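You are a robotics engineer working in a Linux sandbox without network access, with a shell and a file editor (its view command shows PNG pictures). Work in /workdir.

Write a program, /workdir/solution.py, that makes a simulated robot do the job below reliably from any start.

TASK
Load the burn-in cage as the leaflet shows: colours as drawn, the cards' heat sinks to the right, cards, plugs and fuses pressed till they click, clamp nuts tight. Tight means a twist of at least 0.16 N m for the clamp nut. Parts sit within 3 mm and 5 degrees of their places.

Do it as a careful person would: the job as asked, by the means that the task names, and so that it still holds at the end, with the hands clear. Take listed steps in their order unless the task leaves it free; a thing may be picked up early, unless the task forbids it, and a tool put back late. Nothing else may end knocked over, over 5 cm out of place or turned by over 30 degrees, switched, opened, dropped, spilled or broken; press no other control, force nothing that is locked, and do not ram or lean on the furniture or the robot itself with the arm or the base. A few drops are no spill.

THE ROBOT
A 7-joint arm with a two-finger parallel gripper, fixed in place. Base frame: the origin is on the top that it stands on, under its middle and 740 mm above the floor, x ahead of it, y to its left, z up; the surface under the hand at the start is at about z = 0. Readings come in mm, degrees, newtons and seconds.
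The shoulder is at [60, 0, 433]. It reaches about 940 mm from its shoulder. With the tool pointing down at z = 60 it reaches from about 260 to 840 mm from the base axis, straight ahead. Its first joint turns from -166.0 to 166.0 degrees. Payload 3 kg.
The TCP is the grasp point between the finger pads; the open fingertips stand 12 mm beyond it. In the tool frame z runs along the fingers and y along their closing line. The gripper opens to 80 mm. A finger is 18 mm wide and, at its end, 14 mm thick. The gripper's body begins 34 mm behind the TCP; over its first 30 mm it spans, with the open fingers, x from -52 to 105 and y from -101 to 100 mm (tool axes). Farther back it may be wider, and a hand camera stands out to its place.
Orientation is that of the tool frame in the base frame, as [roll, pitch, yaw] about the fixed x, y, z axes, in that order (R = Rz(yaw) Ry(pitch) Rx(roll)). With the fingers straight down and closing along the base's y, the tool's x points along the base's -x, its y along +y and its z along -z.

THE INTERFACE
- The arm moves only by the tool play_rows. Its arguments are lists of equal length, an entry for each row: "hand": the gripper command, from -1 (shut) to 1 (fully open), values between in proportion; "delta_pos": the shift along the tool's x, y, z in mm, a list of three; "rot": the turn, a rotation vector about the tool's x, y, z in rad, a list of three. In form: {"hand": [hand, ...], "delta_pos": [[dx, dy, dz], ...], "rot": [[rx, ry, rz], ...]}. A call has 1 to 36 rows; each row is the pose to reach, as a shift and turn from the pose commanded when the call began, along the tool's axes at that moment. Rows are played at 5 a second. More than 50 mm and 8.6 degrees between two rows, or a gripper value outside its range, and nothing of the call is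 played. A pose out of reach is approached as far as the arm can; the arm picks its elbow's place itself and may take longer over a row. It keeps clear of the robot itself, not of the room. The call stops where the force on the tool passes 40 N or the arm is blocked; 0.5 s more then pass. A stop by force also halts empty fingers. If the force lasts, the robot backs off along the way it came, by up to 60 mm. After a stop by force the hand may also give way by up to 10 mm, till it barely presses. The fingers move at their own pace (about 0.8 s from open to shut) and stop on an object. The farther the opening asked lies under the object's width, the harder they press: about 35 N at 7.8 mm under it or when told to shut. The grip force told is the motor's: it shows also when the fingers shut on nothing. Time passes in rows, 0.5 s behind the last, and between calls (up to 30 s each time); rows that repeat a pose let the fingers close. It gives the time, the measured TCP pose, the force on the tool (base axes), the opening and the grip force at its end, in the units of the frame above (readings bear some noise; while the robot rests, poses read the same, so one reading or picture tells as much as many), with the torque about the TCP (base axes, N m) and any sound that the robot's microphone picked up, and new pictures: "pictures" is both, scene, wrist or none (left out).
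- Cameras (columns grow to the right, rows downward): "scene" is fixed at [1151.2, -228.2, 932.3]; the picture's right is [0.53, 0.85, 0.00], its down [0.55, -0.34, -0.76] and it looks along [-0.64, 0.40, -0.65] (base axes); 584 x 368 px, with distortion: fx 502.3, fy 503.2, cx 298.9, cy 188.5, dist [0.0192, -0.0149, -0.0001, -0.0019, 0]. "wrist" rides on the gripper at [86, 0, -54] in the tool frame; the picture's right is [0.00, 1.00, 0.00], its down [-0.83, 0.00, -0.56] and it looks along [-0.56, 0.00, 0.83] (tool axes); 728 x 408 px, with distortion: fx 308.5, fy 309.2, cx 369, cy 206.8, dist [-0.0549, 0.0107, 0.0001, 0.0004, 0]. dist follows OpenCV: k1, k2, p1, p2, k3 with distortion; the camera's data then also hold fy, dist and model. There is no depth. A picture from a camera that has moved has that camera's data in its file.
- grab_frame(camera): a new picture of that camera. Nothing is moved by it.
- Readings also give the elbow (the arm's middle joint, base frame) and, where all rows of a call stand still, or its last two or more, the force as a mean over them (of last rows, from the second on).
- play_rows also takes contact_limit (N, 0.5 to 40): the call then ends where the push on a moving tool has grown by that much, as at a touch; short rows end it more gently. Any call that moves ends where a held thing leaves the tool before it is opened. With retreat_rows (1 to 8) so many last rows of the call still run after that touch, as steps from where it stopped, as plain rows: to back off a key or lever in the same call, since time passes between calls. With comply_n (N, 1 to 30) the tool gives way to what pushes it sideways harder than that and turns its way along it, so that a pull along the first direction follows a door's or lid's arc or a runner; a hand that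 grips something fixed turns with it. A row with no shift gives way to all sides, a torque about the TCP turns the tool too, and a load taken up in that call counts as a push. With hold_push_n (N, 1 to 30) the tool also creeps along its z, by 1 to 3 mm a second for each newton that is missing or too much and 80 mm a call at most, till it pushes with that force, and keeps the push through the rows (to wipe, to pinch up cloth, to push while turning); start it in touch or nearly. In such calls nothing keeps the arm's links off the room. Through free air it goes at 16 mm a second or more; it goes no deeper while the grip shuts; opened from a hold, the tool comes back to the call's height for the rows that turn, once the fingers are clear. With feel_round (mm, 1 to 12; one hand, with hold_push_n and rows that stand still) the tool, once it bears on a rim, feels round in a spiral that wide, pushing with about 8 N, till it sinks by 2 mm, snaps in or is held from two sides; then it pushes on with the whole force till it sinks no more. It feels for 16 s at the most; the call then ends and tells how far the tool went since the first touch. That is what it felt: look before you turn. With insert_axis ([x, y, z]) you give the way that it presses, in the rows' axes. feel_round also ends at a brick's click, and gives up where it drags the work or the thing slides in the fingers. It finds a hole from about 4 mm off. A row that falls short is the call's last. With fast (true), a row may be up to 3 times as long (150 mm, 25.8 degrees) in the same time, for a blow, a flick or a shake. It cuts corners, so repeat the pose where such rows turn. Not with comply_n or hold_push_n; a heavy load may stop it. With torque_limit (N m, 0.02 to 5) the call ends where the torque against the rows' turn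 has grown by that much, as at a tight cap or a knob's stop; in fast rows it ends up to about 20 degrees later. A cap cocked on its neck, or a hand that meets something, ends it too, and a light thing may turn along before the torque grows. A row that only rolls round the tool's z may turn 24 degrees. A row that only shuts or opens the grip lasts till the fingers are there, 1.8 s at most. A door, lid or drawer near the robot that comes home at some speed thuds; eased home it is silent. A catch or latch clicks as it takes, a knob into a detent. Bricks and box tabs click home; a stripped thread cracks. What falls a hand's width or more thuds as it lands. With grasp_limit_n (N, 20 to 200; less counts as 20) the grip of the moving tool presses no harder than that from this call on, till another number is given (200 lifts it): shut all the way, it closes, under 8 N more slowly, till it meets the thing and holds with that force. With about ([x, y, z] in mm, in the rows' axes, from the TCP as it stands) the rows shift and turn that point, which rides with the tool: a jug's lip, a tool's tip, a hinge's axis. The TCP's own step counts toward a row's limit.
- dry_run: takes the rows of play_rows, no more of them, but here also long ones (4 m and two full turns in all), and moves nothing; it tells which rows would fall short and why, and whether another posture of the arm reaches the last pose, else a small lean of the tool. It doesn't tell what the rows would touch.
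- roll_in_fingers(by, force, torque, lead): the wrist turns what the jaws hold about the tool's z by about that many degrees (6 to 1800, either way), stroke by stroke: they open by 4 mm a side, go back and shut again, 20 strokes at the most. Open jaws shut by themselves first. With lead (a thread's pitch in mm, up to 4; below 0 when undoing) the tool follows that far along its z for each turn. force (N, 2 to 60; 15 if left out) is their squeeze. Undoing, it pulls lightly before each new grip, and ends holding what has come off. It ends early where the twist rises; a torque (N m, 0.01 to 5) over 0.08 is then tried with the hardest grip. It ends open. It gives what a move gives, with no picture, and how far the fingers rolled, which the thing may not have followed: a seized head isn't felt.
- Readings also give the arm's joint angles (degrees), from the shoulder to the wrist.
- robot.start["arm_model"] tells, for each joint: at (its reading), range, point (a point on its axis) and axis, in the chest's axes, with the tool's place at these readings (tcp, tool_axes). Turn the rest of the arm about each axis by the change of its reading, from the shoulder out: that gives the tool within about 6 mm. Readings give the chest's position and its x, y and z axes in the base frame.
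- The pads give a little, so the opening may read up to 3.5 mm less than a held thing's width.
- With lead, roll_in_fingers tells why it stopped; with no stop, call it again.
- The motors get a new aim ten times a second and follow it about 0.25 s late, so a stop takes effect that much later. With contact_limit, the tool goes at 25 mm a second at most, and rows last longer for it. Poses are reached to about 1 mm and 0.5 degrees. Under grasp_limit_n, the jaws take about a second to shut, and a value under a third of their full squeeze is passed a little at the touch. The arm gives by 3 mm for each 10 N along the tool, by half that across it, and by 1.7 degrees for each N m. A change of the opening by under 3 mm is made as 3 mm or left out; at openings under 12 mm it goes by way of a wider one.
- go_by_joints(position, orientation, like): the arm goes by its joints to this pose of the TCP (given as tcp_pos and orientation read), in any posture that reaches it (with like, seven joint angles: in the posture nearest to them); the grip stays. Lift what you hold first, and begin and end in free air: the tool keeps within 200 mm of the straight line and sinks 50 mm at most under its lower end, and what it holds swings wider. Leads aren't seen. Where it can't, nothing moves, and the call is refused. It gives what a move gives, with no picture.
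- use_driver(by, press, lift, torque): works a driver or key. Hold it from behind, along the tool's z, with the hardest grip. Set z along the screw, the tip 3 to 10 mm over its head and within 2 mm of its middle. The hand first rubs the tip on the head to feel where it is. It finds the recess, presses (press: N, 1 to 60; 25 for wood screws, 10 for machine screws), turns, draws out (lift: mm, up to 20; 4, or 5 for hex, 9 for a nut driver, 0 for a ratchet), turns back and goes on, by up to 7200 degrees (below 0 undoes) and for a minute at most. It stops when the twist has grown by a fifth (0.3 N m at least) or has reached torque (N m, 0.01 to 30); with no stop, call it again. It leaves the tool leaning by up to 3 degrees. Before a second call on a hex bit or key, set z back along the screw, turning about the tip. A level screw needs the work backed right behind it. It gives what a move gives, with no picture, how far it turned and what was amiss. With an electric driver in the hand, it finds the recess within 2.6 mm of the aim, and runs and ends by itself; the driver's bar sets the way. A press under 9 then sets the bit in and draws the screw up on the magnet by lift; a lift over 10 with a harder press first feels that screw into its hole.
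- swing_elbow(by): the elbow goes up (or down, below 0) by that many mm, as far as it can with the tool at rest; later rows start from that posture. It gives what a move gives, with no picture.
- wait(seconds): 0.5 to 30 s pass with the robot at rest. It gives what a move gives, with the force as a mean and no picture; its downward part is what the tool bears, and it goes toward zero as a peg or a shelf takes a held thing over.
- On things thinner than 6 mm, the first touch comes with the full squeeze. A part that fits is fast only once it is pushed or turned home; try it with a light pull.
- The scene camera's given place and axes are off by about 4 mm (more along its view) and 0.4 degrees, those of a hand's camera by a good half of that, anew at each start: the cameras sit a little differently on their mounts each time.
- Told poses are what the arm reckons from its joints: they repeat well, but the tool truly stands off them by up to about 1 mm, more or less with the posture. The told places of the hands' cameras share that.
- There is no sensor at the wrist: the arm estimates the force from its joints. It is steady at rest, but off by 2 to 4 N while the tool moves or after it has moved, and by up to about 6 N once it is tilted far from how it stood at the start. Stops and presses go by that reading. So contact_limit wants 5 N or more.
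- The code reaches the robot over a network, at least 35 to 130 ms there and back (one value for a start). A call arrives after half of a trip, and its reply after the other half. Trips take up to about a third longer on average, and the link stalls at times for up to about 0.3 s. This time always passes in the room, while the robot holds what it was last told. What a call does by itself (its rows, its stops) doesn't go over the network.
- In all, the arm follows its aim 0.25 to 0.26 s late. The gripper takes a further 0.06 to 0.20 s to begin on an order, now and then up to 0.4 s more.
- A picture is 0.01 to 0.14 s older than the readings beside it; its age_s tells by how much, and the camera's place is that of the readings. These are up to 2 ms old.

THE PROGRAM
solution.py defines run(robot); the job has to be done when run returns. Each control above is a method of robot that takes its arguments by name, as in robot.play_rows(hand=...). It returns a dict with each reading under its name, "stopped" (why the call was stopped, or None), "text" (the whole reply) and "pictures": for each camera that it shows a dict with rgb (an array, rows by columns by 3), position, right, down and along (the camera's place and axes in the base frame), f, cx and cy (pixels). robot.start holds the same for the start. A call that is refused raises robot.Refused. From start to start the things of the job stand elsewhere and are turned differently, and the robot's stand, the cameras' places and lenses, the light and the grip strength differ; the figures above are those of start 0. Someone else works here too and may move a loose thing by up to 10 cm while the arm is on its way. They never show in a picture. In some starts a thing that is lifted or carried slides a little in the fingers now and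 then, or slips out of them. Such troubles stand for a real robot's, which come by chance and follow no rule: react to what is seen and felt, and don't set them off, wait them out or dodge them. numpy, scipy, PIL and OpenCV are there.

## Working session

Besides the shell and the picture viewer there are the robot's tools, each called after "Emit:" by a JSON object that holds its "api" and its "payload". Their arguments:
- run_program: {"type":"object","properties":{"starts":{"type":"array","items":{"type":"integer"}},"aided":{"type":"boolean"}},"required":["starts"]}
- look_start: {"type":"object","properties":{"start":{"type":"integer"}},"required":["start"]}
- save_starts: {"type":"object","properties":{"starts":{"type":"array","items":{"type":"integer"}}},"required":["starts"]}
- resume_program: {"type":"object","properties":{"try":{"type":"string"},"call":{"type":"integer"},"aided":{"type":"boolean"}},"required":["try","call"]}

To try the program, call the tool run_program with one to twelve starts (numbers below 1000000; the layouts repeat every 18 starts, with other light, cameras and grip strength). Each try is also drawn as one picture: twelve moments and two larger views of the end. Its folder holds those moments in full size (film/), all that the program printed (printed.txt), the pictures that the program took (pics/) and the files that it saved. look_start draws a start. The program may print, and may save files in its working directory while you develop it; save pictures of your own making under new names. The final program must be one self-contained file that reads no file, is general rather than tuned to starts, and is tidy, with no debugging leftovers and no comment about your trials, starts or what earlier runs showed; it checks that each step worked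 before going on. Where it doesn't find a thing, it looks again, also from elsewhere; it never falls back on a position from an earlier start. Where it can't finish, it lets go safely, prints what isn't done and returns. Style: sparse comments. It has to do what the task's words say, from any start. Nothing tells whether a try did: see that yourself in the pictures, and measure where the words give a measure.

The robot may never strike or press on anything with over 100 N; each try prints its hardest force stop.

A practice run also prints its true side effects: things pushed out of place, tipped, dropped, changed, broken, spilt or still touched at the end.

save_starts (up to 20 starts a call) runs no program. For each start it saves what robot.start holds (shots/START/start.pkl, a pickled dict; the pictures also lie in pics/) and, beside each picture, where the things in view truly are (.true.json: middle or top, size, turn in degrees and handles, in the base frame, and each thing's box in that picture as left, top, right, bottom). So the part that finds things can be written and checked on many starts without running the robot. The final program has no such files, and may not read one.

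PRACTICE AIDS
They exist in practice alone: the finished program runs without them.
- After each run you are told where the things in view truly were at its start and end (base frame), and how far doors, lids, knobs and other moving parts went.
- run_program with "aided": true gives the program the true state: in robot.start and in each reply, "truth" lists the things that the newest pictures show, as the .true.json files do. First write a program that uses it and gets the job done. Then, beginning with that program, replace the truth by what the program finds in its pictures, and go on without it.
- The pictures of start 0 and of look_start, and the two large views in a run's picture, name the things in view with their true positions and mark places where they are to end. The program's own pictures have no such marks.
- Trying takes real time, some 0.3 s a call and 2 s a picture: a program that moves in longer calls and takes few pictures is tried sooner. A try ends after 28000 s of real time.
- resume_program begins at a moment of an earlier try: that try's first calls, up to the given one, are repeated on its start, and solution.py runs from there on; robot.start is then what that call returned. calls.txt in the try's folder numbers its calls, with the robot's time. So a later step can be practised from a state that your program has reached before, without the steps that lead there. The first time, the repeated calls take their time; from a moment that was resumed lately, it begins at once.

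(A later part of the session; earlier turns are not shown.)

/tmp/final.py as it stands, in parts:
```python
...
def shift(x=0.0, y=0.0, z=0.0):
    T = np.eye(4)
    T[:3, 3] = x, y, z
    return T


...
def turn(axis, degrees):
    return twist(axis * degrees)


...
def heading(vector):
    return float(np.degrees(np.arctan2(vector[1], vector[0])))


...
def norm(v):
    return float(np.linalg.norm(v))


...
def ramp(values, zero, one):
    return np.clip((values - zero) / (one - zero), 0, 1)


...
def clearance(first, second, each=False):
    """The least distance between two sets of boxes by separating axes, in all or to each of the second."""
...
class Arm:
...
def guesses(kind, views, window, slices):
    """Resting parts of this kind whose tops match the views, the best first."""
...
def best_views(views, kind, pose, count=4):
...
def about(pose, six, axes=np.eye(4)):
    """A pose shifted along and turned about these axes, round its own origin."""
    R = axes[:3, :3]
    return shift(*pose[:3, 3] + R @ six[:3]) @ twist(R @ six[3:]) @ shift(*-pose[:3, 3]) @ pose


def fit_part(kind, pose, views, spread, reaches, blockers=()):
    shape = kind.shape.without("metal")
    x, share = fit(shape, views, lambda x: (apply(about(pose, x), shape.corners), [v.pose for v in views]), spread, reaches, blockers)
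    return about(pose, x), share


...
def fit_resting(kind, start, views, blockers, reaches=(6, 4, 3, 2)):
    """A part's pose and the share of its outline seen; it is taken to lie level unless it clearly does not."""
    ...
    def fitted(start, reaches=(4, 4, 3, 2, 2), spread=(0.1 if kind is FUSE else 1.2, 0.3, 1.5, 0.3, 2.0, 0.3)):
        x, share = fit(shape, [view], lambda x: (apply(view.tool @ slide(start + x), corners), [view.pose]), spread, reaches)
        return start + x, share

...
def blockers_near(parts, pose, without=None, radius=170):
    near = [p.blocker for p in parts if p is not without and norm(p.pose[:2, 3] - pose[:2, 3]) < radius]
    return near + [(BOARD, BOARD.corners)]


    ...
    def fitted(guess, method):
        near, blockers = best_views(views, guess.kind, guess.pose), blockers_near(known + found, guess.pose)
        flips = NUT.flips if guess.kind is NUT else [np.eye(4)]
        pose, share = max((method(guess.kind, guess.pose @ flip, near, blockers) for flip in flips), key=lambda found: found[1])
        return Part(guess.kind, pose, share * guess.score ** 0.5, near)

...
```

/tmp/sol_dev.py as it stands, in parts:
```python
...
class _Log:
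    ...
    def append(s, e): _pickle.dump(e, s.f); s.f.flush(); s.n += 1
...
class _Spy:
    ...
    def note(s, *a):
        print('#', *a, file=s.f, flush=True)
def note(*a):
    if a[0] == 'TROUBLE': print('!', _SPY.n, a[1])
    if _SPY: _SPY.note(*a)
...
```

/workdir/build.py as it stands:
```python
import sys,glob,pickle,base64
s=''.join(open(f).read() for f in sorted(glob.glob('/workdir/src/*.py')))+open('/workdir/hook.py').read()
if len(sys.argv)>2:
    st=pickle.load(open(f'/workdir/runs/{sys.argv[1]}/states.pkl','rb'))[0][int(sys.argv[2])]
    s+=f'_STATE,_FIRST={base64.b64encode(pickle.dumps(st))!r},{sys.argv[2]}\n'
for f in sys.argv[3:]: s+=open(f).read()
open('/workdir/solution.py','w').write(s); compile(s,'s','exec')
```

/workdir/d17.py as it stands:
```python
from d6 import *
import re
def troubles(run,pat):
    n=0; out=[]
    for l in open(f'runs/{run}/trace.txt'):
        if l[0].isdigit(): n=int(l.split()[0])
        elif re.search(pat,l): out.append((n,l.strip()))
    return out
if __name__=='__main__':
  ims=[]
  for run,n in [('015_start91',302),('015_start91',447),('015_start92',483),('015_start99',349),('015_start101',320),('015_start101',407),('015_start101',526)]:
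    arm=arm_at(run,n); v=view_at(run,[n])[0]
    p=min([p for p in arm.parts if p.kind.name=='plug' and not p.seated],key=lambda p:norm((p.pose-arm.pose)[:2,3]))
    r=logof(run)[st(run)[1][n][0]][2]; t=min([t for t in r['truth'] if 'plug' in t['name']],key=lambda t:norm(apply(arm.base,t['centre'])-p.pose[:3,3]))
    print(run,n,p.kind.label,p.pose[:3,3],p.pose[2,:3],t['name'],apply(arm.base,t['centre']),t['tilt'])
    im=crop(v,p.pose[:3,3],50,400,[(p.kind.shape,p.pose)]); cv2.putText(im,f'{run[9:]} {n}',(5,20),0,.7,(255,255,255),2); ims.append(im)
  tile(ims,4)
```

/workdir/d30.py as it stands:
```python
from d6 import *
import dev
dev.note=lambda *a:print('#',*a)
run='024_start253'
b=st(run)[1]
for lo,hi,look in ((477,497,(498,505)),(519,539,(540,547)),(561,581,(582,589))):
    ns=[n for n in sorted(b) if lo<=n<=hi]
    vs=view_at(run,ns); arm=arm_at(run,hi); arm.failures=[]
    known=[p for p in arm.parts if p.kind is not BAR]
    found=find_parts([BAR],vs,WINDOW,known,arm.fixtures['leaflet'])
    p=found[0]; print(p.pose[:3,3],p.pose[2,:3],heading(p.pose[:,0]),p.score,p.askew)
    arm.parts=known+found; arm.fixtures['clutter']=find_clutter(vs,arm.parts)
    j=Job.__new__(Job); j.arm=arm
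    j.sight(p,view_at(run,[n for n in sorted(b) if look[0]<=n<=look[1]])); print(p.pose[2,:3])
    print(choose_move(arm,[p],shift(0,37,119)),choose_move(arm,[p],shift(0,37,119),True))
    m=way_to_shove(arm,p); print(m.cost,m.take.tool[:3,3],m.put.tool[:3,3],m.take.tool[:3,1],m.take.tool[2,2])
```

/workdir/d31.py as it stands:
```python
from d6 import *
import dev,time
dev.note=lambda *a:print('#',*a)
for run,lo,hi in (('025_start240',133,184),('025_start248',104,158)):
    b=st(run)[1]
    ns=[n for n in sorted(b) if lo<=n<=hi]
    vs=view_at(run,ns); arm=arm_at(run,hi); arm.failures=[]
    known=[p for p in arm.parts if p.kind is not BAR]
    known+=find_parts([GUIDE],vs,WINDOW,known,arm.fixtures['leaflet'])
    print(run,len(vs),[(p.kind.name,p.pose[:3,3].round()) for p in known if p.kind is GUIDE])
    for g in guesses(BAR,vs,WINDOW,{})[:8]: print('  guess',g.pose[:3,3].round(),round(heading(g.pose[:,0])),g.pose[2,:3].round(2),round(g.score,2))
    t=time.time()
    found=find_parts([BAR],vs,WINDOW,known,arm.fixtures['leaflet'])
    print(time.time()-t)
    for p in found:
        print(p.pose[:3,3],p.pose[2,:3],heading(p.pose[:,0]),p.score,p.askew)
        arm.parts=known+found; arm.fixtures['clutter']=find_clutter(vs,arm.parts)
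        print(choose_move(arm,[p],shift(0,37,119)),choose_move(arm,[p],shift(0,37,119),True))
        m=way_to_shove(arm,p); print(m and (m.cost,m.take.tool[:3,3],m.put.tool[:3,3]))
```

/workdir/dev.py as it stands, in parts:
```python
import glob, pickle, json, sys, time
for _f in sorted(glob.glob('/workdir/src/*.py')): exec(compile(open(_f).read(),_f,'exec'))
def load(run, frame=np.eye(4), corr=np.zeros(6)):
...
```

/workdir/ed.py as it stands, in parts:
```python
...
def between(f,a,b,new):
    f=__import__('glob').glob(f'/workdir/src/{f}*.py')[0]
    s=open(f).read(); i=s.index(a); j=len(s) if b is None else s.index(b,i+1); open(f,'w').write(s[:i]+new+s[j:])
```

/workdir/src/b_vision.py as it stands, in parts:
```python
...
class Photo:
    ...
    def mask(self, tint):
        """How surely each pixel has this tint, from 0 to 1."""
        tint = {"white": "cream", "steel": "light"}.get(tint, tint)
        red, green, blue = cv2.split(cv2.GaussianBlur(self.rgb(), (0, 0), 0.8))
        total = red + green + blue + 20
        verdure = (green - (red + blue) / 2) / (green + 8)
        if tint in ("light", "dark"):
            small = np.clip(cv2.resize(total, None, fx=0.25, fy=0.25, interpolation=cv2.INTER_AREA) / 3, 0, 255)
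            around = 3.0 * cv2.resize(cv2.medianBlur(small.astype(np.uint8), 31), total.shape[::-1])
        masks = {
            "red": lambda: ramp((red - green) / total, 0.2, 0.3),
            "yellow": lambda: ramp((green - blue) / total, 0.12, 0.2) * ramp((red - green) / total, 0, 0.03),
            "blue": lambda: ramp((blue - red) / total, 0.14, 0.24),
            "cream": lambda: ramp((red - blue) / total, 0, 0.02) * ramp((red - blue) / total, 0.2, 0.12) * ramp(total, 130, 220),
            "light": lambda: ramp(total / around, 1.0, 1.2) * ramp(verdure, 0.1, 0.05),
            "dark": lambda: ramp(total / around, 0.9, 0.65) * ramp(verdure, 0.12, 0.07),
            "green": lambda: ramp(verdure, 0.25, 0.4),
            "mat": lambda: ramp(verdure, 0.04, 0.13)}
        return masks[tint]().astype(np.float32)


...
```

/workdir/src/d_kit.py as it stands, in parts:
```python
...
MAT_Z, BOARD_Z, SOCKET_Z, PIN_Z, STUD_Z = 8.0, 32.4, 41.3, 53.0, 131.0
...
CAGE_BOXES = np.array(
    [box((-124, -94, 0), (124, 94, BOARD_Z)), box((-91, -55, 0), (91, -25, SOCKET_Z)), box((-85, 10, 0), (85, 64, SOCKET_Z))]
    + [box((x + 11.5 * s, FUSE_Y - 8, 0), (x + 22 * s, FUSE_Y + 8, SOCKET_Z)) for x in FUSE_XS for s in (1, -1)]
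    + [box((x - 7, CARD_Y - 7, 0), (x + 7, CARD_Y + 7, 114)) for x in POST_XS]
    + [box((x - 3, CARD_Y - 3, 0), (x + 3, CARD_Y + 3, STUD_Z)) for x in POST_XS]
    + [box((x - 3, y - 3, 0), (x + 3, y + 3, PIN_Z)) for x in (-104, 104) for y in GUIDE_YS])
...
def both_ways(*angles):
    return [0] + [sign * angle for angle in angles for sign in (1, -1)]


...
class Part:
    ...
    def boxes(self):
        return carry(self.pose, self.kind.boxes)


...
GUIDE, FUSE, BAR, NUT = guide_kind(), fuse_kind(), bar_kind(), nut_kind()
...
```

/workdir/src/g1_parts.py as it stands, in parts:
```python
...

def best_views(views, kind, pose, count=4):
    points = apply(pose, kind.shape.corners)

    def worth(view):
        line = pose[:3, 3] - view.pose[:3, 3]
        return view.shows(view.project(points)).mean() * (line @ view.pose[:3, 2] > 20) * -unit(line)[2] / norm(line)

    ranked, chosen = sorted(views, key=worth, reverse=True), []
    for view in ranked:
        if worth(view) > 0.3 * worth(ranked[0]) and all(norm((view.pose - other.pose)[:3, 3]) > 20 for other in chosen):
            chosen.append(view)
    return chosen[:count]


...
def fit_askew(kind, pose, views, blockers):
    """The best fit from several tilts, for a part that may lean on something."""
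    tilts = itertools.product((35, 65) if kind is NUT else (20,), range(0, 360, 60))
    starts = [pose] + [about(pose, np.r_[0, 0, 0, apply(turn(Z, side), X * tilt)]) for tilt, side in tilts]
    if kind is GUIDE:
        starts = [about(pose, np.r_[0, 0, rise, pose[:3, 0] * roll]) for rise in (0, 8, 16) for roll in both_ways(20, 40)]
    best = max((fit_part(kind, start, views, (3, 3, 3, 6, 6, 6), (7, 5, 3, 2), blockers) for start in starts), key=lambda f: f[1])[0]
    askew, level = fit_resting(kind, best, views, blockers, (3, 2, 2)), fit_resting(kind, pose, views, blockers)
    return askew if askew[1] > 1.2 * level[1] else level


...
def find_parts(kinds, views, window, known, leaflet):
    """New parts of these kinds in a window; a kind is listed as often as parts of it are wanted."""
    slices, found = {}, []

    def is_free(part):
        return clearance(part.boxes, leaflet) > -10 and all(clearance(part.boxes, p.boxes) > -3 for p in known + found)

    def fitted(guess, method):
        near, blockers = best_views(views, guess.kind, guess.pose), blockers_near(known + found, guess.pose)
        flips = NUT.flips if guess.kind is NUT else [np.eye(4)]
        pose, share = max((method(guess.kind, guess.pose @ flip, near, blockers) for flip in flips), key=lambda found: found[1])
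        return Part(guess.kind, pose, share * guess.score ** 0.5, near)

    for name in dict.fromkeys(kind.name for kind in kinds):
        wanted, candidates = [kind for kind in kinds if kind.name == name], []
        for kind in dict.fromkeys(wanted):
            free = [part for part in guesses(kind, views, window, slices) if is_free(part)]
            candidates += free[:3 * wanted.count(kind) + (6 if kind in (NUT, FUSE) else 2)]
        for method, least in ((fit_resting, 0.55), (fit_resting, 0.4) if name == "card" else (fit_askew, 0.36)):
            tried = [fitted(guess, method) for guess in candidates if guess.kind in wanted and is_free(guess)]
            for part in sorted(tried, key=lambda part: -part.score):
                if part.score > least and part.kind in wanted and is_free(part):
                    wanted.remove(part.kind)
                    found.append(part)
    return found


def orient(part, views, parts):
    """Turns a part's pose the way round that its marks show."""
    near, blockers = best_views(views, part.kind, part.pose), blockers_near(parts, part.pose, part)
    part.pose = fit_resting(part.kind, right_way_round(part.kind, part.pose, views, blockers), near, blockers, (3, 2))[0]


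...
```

```bash
cd /workdir && cp -r src src_bak6 && cat > /tmp/e.py <<'EOF'
import sys; sys.path.insert(0,'/workdir'); from ed import *
sub('b','''        tint = {"white": "cream", "steel": "light"}.get(tint, tint)
''','''        tint = "cream" if tint == "white" else tint
''')
sub('b','if tint in ("light", "dark"):','if tint in ("light", "steel", "dark"):')
sub('b','''            "dark": lambda:''','''            "steel": lambda: (ramp(total / around, 1.0, 1.2) + ramp(total / around, 0.5, 0.7)) / 2 * ramp(verdure, 0.1, 0.05),
            "dark": lambda:''')
sub('g1','''def orient(part''','''def find_fallen_bar(views, window, known):
    """The bar where it may lean on something: single views suggest places, and each is tried at several slopes."""
    taken = np.concatenate([p.boxes for p in known] + [CAGE_BOXES[:1]])
    suggested = [guess for view in views for guess in guesses(BAR, [view], window, {}) if clearance(guess.boxes[:1] , taken[:-1]) > -3][:400]
    places, found = [], []
    for guess in sorted(suggested, key=lambda guess: -guess.score):
        if len(places) < 5 and all(norm((guess.pose - place)[:3, 3]) > 15 for place in places):
            places.append(guess.pose)
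    for place in places:
        near, blockers = best_views(views, BAR, place), blockers_near(known, place)
        for roll, slope in itertools.product((0, 90), both_ways(5)):
            start = shift(*place[:2, 3], MAT_Z + 12 + 2 * abs(slope)) @ turn(Z, heading(place[:, 0])) @ turn(Y, slope) @ turn(X, roll)
            pose = fit_part(BAR, start, near, (8, 8, 8, 6, 6, 6), (14, 10, 7, 5, 3, 2), blockers)[0]
            found.append(Part(BAR, *fit_resting(BAR, pose, near, blockers, (4, 3, 2)), near))
            note("fallen bar", place[:3, 3], roll, slope, found[-1].pose[:3, 3], found[-1].pose[2, :3], round(found[-1].score, 2))
    return [part for part in sorted(found, key=lambda part: -part.score)[:1] if part.score > 0.55]


def orient(part''')
EOF
python3 /tmp/e.py && python3 build.py && sed -i 's/    print(time.time()-t)/    print(time.time()-t,[(p.pose[:3,3],p.score) for p in found]); found=find_fallen_bar(vs,WINDOW,known); print(time.time()-t)/' d31.py && head -20 dev.py && python3 d31.py
```

```text
import glob, pickle, json, sys, time
for _f in sorted(glob.glob('/workdir/src/*.py')): exec(compile(open(_f).read(),_f,'exec'))
def load(run, frame=np.eye(4), corr=np.zeros(6)):
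    out=[]
    for r in pickle.load(open(glob.glob(f'/workdir/runs/{run}*/log.pkl')[0],'rb')):
        tool=tool_pose(dict(tcp_pos=r['tcp'],orientation=r['ori']))
        out.append(View(r['pic'],inverse(frame)@View.told_pose(r['pic'])@nudge(corr),inverse(frame)@tool,r['opening']))
    return out
def draw(view,items,scale=2,crop=None,gamma=.75,wire=False):
    im=(255*(view.photo.rgb().clip(0,255)[...,::-1]/255.)**gamma).astype(np.uint8)
    o=np.zeros(2)
    if crop is not None:
        if len(crop)==2: 
            c=np.round(view.project(np.array(crop[0],float))).astype(int); h=crop[1]
            c=np.clip(c,h,view.size-h); crop=(c[0]-h,c[1]-h,c[0]+h,c[1]+h)
        im=im[crop[1]:crop[3],crop[0]:crop[2]]; o=np.array(crop[:2])
    im=cv2.resize(im,None,fx=scale,fy=scale,interpolation=cv2.INTER_CUBIC)
    for shape,c in items:
        if c.shape==(4,4): c=apply(c,shape.corners)
        if wire:
025_start240 22 [('guide', array([-258.,   96.,   33.])), ('guide', array([-258.,  152.,   33.]))]
  guess [-252.   92.   20.] 0 [0. 0. 1.] 0.4
  guess [-254.  156.   20.] 0 [0. 0. 1.] 0.36
  guess [-256.   92.   12.] 0 [0. 0. 1.] 0.32
  guess [-256.  156.   12.] 0 [0. 0. 1.] 0.32
5.483417749404907 []
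# fallen bar [236.  58.  17.] 0 0 [242.12  61.73  31.94] [ 0.08 -1.   -0.01] 0.94
# fallen bar [236.  58.  17.] 0 5 [242.18  56.31  37.58] [0.08 0.05 1.  ] 0.5
# fallen bar [236.  58.  17.] 0 -5 [242.18  56.3   37.6 ] [0.08 0.05 1.  ] 0.5
# fallen bar [236.  58.  17.] 90 0 [242.1   61.92  31.93] [0.08 1.   0.04] 0.97
# fallen bar [236.  58.  17.] 90 5 [242.1   61.92  31.93] [0.08 1.   0.04] 0.97
# fallen bar [236.  58.  17.] 90 -5 [242.1   61.92  31.93] [0.08 1.   0.04] 0.97
# fallen bar [250.  68.  17.] 0 0 [253.18  73.82  36.71] [ 0.08 -0.05  1.  ] 0.42
# fallen bar [250.  68.  17.] 0 5 [257.4   62.97  45.56] [-0.05  0.47  0.88] 0.2
# fallen bar [250.  68.  17.] 0 -5 [252.99  67.64  41.06] [ 0.03 -0.01  1.  ] 0.24
# fallen bar [250.  68.  17.] 90 0 [242.1   61.92  31.93] [0.08 1.   0.04] 0.97
# fallen bar [250.  68.  17.] 90 5 [250.4   61.45  31.26] [0.08 1.   0.05] 0.9
# fallen bar [250.  68.  17.] 90 -5 [242.1   61.92  31.93] [0.08 1.   0.04] 0.97
# fallen bar [216.  64.  17.] 0 0 [213.75  65.8   30.22] [0.08 0.57 0.82] 0.36
# fallen bar [216.  64.  17.] 0 5 [218.63  65.46  29.8 ] [0.08 0.57 0.82] 0.37
# fallen bar [216.  64.  17.] 0 -5 [212.92  65.86  30.28] [0.08 0.58 0.81] 0.36
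# fallen bar [216.  64.  17.] 90 0 [207.5   64.37  34.62] [0.08 1.   0.05] 0.78
# fallen bar [216.  64.  17.] 90 5 [207.3   64.35  34.63] [0.08 1.   0.05] 0.78
# fallen bar [216.  64.  17.] 90 -5 [207.49  64.37  34.62] [0.08 1.   0.05] 0.78
# fallen bar [200.  60.  17.] 0 0 [197.13  64.9   35.29] [ 0.08 -1.   -0.04] 0.75
# fallen bar [200.  60.  17.] 0 5 [199.89  63.27  33.85] [ 0.02 -0.18  0.98] 0.34
# fallen bar [200.  60.  17.] 0 -5 [197.08  64.91  35.29] [ 0.08 -1.   -0.04] 0.75
# fallen bar [200.  60.  17.] 90 0 [192.87  65.4   35.63] [0.08 1.   0.06] 0.74
# fallen bar [200.  60.  17.] 90 5 [200.88  64.86  35.  ] [0.08 1.   0.06] 0.76
# fallen bar [200.  60.  17.] 90 -5 [200.88  64.87  35.01] [0.08 1.   0.06] 0.76
# fallen bar [204.  76.  17.] 0 0 [206.54  69.32  40.38] [ 0.08 -0.11  0.99] 0.4
# fallen bar [204.  76.  17.] 0 5 [205.6   70.33  43.52] [0.13 0.01 0.99] 0.31
# fallen bar [204.  76.  17.] 0 -5 [206.52  69.34  40.47] [ 0.08 -0.12  0.99] 0.41
# fallen bar [204.  76.  17.] 90 0 [200.77  64.78  34.85] [0.08 1.   0.06] 0.77
# fallen bar [204.  76.  17.] 90 5 [200.76  64.78  34.85] [0.08 1.   0.06] 0.77
# fallen bar [204.  76.  17.] 90 -5 [200.76  64.78  34.85] [0.08 1.   0.06] 0.77
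96.87951993942261
[242.1   61.92  31.93] [0.08 1.   0.04] 176.2013496167443 0.96529284164859 True
(None, None) (None, None)
(np.float64(0.4580333396037093), array([241.41,  51.94,  58.25]), array([242.93,  73.89,  58.25]))
025_start248 23 [('guide', array([-258.,   96.,   33.])), ('guide', array([-258.,  152.,   33.]))]
  guess [-254.   92.   20.] 0 [0. 0. 1.] 0.53
  guess [-252.  156.   20.] 0 [0. 0. 1.] 0.5
  guess [-254.   94.   12.] 0 [0. 0. 1.] 0.47
  guess [-254.  158.   12.] 0 [0. 0. 1.] 0.42
  guess [290.  24.  12.] 177 [0. 0. 1.] 0.34
  guess [314.  22.  12.] 177 [0. 0. 1.] 0.33
  guess [-250.  160.   17.] 179 [0. 1. 0.] 0.33
  guess [266.  26.  12.] 177 [0. 0. 1.] 0.33
9.823936223983765 [(array([316.54,  22.26,  11.75]), 0.4624601307309496)]
# fallen bar [-250.  162.   17.] 0 0 [-261.63  149.91   46.41] [0.01 0.06 1.  ] 0.47
# fallen bar [-250.  162.   17.] 0 5 [-250.02  150.58   48.11] [-0.06  0.05  1.  ] 0.51
# fallen bar [-250.  162.   17.] 0 -5 [-246.55  150.37   49.31] [-0.01  0.09  1.  ] 0.5
# fallen bar [-250.  162.   17.] 90 0 [-249.43  155.21   45.28] [ 0.    1.   -0.03] 0.82
# fallen bar [-250.  162.   17.] 90 5 [-250.23  155.34   43.16] [-0.06  1.   -0.01] 0.78
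# fallen bar [-250.  162.   17.] 90 -5 [-250.26  155.62   43.24] [-0.06  1.   -0.02] 0.83
# fallen bar [-228.  162.   17.] 0 0 [-231.17  152.09   40.98] [-0.13 -0.14  0.98] 0.49
# fallen bar [-228.  162.   17.] 0 5 [-229.51  152.31   30.63] [ 0.06 -0.23  0.97] 0.43
# fallen bar [-228.  162.   17.] 0 -5 [-232.94  153.93   33.52] [-0.2   0.05  0.98] 0.3
# fallen bar [-228.  162.   17.] 90 0 [-250.26  155.62   43.23] [-0.06  1.   -0.02] 0.83
# fallen bar [-228.  162.   17.] 90 5 [-250.26  155.62   43.23] [-0.06  1.   -0.02] 0.83
# fallen bar [-228.  162.   17.] 90 -5 [-232.34  155.41   45.16] [-0.    1.   -0.05] 0.66
# fallen bar [266.  26.  12.] 0 0 [262.24  28.68  19.94] [-0.  0.  1.] 0.38
# fallen bar [266.  26.  12.] 0 5 [275.05  27.73  19.96] [-0.  0.  1.] 0.4
# fallen bar [266.  26.  12.] 0 -5 [251.45  29.5   19.95] [-0.  0.  1.] 0.39
# fallen bar [266.  26.  12.] 90 0 [252.58  17.23  17.03] [-0.  1. -0.] 0.46
# fallen bar [266.  26.  12.] 90 5 [260.97  24.18  16.96] [0. 1. 0.] 0.29
# fallen bar [266.  26.  12.] 90 -5 [252.06  28.15  18.65] [-0.02  0.89  0.46] 0.51
# fallen bar [294.  24.  12.] 0 0 [301.88  25.86  20.01] [-0.  0.  1.] 0.49
# fallen bar [294.  24.  12.] 0 5 [301.86  25.87  20.01] [-0.  0.  1.] 0.49
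# fallen bar [294.  24.  12.] 0 -5 [301.87  25.87  20.  ] [-0.  0.  1.] 0.48
# fallen bar [294.  24.  12.] 90 0 [300.58  21.76  16.92] [0. 1. 0.] 0.42
# fallen bar [294.  24.  12.] 90 5 [301.01  24.76  19.88] [-0.01  0.88  0.48] 0.72
# fallen bar [294.  24.  12.] 90 -5 [300.56  21.82  16.92] [0. 1. 0.] 0.42
# fallen bar [314.  24.  20.] 0 0 [316.31  21.8   16.37] [-0.    0.53  0.85] 0.82
# fallen bar [314.  24.  20.] 0 5 [316.31  21.8   16.37] [-0.    0.53  0.85] 0.82
# fallen bar [314.  24.  20.] 0 -5 [316.31  21.8   16.37] [-0.    0.53  0.85] 0.82
# fallen bar [314.  24.  20.] 90 0 [315.85  20.2   17.02] [-0.  1.  0.] 0.48
# fallen bar [314.  24.  20.] 90 5 [316.56  23.63  19.82] [-0.01  0.88  0.47] 0.73
# fallen bar [314.  24.  20.] 90 -5 [315.84  20.2   17.01] [-0.  1.  0.] 0.49
107.43711805343628
[-250.26  155.62   43.24] [-0.06  1.   -0.02] 0.6699860792914996 0.8251121076233184 True
(None, None) (None, None)
None
```

```bash
cd /workdir && cat > /tmp/e.py <<'EOF'
import sys; sys.path.insert(0,'/workdir'); from ed import *
between('g1','def find_fallen_bar','def orient(part','')
sub('g1','''    best = max((fit_part(kind, start, views, (3, 3, 3, 6, 6, 6), (7, 5, 3, 2), blockers) for start in starts), key=lambda f: f[1])[0]
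''','''    spread, reaches = (3, 3, 3, 6, 6, 6), (7, 5, 3, 2)
    if kind is BAR:
        across, spread, reaches = np.cross(Z, pose[:3, 0]), (8, 8, 8, 6, 6, 6), (14, 10, 7, 5, 3, 2)
        starts = [about(pose @ turn(X, roll), np.r_[0, 0, 2 * abs(slope), across * slope]) for roll in (0, 90) for slope in both_ways(5)]
    best = max((fit_part(kind, start, views, spread, reaches, blockers) for start in starts), key=lambda found: found[1])[0]
''')
sub('g1','''            tried = [fitted(guess, method)''','''            if BAR in wanted and method is fit_askew:
                candidates += spread_out(filter(is_free, (guess for view in views for guess in guesses(BAR, [view], window, {}))), 5)
            tried = [fitted(guess, method)''')
sub('g1','''def best_views(''','''def spread_out(found, count):
    """The best few guesses that lie apart."""
    kept = []
    for guess in sorted(found, key=lambda guess: -guess.score):
        if len(kept) < count and all(norm((guess.pose - other.pose)[:3, 3]) > 15 for other in kept):
            kept.append(guess)
    return kept


def best_views(''')
EOF
python3 /tmp/e.py && python3 build.py && sed -i 's/; found=find_fallen_bar(vs,WINDOW,known); print(time.time()-t)//; /guess/d' d31.py && python3 d31.py && python3 d30.py; sed -n 1,3p ev_find.py; ls runs | cut -c1-3 | uniq -c | tail -14
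```

```text
025_start240 22 [('guide', array([-258.,   96.,   33.])), ('guide', array([-258.,  152.,   33.]))]
94.38209366798401 [(array([242.1 ,  61.92,  31.93]), 0.8327685501634128)]
[242.1   61.92  31.93] [0.08 1.   0.04] 176.2012757563291 0.8327685501634128 True
(None, None) (None, None)
(np.float64(0.45904537443670046), array([241.41,  51.94,  58.25]), array([242.93,  73.89,  58.25]))
025_start248 23 [('guide', array([-258.,   96.,   33.])), ('guide', array([-258.,  152.,   33.]))]
105.32629752159119 [(array([316.31,  21.8 ,  16.37]), 0.5176616594370201)]
[316.31  21.8   16.37] [-0.    0.53  0.85] 175.811415158449 0.5176616594370201 True
(None, None) (None, None)
(np.float64(25.394967100110843), array([455.57,   6.52,  24.88]), array([419.66,   9.15,  24.88]))
[270.48  30.41  17.08] [-0.  1.  0.] 176.69986577445567 0.7614811680594485 False
# sight bar [270.49  30.55  16.98] [0.18 0.03] 0.95
[-0.  1. -0.]
(None, None) (None, None)
-7.4821975899833575 [271.93  55.51  33.98] [270.67  33.55  33.98] [0.06 1.   0.  ] -1.0
[265.32  19.71  17.05] [ 0.  1. -0.] 0.3297768523130585 0.8267005013876871 False
# sight bar [265.27  19.74  16.98] [0.09 0.09] 0.97
[-0.  1. -0.]
(None, None) (None, None)
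-8.943933859059138 [265.39  -5.26  33.98] [265.29  16.74  33.98] [-0.7  -0.71  0.  ] -1.0
[266.32  23.54  16.96] [-0.  1.  0.] 179.2314817810102 0.8230229176324632 False
# sight bar [266.57  23.38  17.  ] [0.3  0.03] 1.0
[-0.  1. -0.]
(None, None) (None, None)
-4.5632285735754445 [266.24  -1.62  34.  ] [266.53  20.38  34.  ] [-0.72 -0.7   0.  ] -1.0
from d17 import *
import os, multiprocessing as mp
cv2.setNumThreads(1)
      6 012
      6 013
      6 014
      6 015
      6 016
      6 017
      4 018
      6 019
     12 020
      9 021
      9 022
      1 023
      9 024
      8 025
```

```bash
cd /workdir && time python3 ev_find.py 021,022,024 2>&1 | tail -36 | cut -c1-220
```

```text
021_start198 19 27 fuse[375.-24.13]0.58e[-13.-108.-8] nut[270.172.15]0.75e[99.99.99] nut[146.174.15]0.74e[99.99.99]
021_start199 19 50 guide[-255.154.39]0.61e[-2.-1.-6]A fuse[413.-62.5]0.63e[-40.-41.8] nut[168.121.15]0.76e[99.99.99] nut[262.198.11]0.50e[99.99.99]A
021_start204 19 31 fuse[368.12.13]0.70e[-17.-60.-0] nut[270.140.15]0.88e[99.99.99] nut[120.206.12]0.70e[99.99.99]
021_start205 19 62 fuse[408.-43.9]0.41e[-24.-63.4]A nut[162.156.15]0.61e[99.99.99] nut[245.204.7]0.47e[99.99.99]
021_start207 19 25 fuse[316.-5.13]0.64e[60.-97.-0] nut[270.140.15]0.89e[99.99.99] nut[179.127.15]0.88e[99.99.99]
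021_start212 19 39 fuse[319.19.13]0.72e[-17.-70.-0] nut[272.155.15]0.82e[99.99.99] nut[194.176.15]0.82e[99.99.99]
021_start213 19 41 fuse[368.-12.16]0.62e[-19.-83.-3]A nut[271.140.15]0.68e[99.99.99] nut[225.114.15]0.65e[99.99.99]
021_start214 19 25 fuse[329.21.13]0.63e[58.-87.-0] nut[102.163.15]0.89e[99.99.99] nut[271.203.7]0.71e[99.99.99]
021_start215 19 72 fuse[326.22.13]0.41e[-32.-139.-8] nut[268.143.15]0.48e[99.99.99] nut[204.191.13]0.38e[99.99.99]A
022_start218 19 26 fuse[409.-29.9]0.51e[2.-56.-4]A nut[210.167.15]0.85e[99.99.99] nut[280.111.15]0.83e[99.99.99]
022_start219 19 28 fuse[339.-37.13]0.74e[47.-51.-0] nut[163.158.15]0.88e[99.99.99] nut[279.127.15]0.88e[99.99.99]
022_start220 19 24 fuse[429.-0.5]0.69e[-114.-45.8] nut[266.164.15]0.88e[99.99.99] nut[153.145.15]0.85e[99.99.99]
022_start221 19 25 fuse[340.-10.18]0.70e[14.-168.-13]A nut[284.132.15]0.88e[99.99.99] nut[219.143.15]0.88e[99.99.99]
022_start222 19 26 fuse[368.12.13]0.71e[-16.-61.-0] nut[270.140.15]0.89e[99.99.99] nut[120.206.12]0.67e[99.99.99]
022_start224 19 27 fuse[406.14.5]0.64e[-60.-183.-0] nut[224.143.15]0.89e[99.99.99] nut[270.140.15]0.89e[99.99.99]
022_start226 19 24 fuse[355.31.13]0.64e[22.-167.-8] nut[270.140.15]0.87e[99.99.99] nut[165.103.15]0.85e[99.99.99]
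022_start227 19 25 fuse[353.13.13]0.66e[64.-59.-8] nut[173.126.15]0.88e[99.99.99] nut[283.111.15]0.80e[99.99.99]
022_start233 19 25 fuse[327.18.13]0.67e[-35.-139.-8] nut[270.140.15]0.85e[99.99.99] nut[207.189.15]0.74e[99.99.99]
024_start240 19 25 guide[-258.96.33]0.73e[99.99.99] guide[-258.152.33]0.65e[99.99.99] card[-354.18.50]0.68e[99.99.99] card[-174.18.50]0.65e[99.99.99] card[-210.18.50]0.64e[99.99.99] card[-246.18.50]0.62e[99.99.99] card[-
024_start241 19 26 guide[-258.96.33]0.65e[99.99.99] guide[-258.152.33]0.63e[99.99.99] card[-354.18.50]0.65e[99.99.99] card[-210.18.50]0.63e[99.99.99] card[-246.18.50]0.62e[99.99.99] card[-174.18.50]0.62e[99.99.99] card[-
024_start242 19 25 guide[-258.96.33]0.71e[99.99.99] guide[-258.152.33]0.59e[99.99.99] card[-355.18.50]0.73e[99.99.99] card[-210.18.50]0.70e[99.99.99] card[-174.18.50]0.69e[99.99.99] card[-247.18.50]0.66e[99.99.99] card[-
024_start243 19 27 guide[-258.96.33]0.71e[99.99.99] guide[-258.152.33]0.58e[99.99.99] card[-354.18.50]0.74e[99.99.99] card[-174.18.50]0.71e[99.99.99] card[-210.18.50]0.71e[99.99.99] card[-246.18.50]0.66e[99.99.99] card[-
024_start245 19 27 guide[-258.96.33]0.76e[99.99.99] guide[-258.152.33]0.69e[99.99.99] card[-355.18.50]0.67e[99.99.99] card[-174.18.50]0.66e[99.99.99] card[-210.18.50]0.65e[99.99.99] card[-246.18.50]0.64e[99.99.99] card[-
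024_start248 19 27 guide[-258.96.33]0.69e[99.99.99] guide[-258.152.33]0.59e[99.99.99] card[-354.18.50]0.73e[99.99.99] card[-210.18.50]0.67e[99.99.99] card[-246.18.50]0.66e[99.99.99] card[-174.18.50]0.65e[99.99.99] card[-
024_start252 19 26 guide[-258.96.33]0.69e[99.99.99] guide[-258.152.33]0.66e[99.99.99] card[-354.18.51]0.69e[99.99.99] card[-210.18.50]0.64e[99.99.99] card[-175.18.50]0.62e[99.99.99] card[-246.18.51]0.61e[99.99.99] card[-
024_start253 19 45 guide[-258.96.33]0.71e[99.99.99] guide[-258.152.33]0.63e[99.99.99] card[-355.18.50]0.72e[99.99.99] card[-210.18.50]0.66e[99.99.99] card[-283.18.50]0.66e[99.99.99] card[-247.18.50]0.62e[99.99.99] card[-
024_start254 19 26 guide[-258.96.33]0.72e[99.99.99] guide[-258.152.33]0.56e[99.99.99] card[-355.18.50]0.73e[99.99.99] card[-211.18.50]0.67e[99.99.99] card[-175.18.50]0.67e[99.99.99] card[-246.18.50]0.66e[99.99.99] card[-
guide [0.46 0.51 0.65] [  0.76 171.47]
card [0.48 0.53 0.63] [  1.72 171.47]
plug [0.44 0.56 0.73] [  0.84 171.47]
fuse [0.41 0.48 0.67] [ 95.91 171.47]
bar [0.6  0.72 0.91] [  0.69 171.47]
nut [0.38 0.49 0.85] [171.47 171.47]
real	7m22.635s
user	14m21.714s
sys	0m7.691s
```

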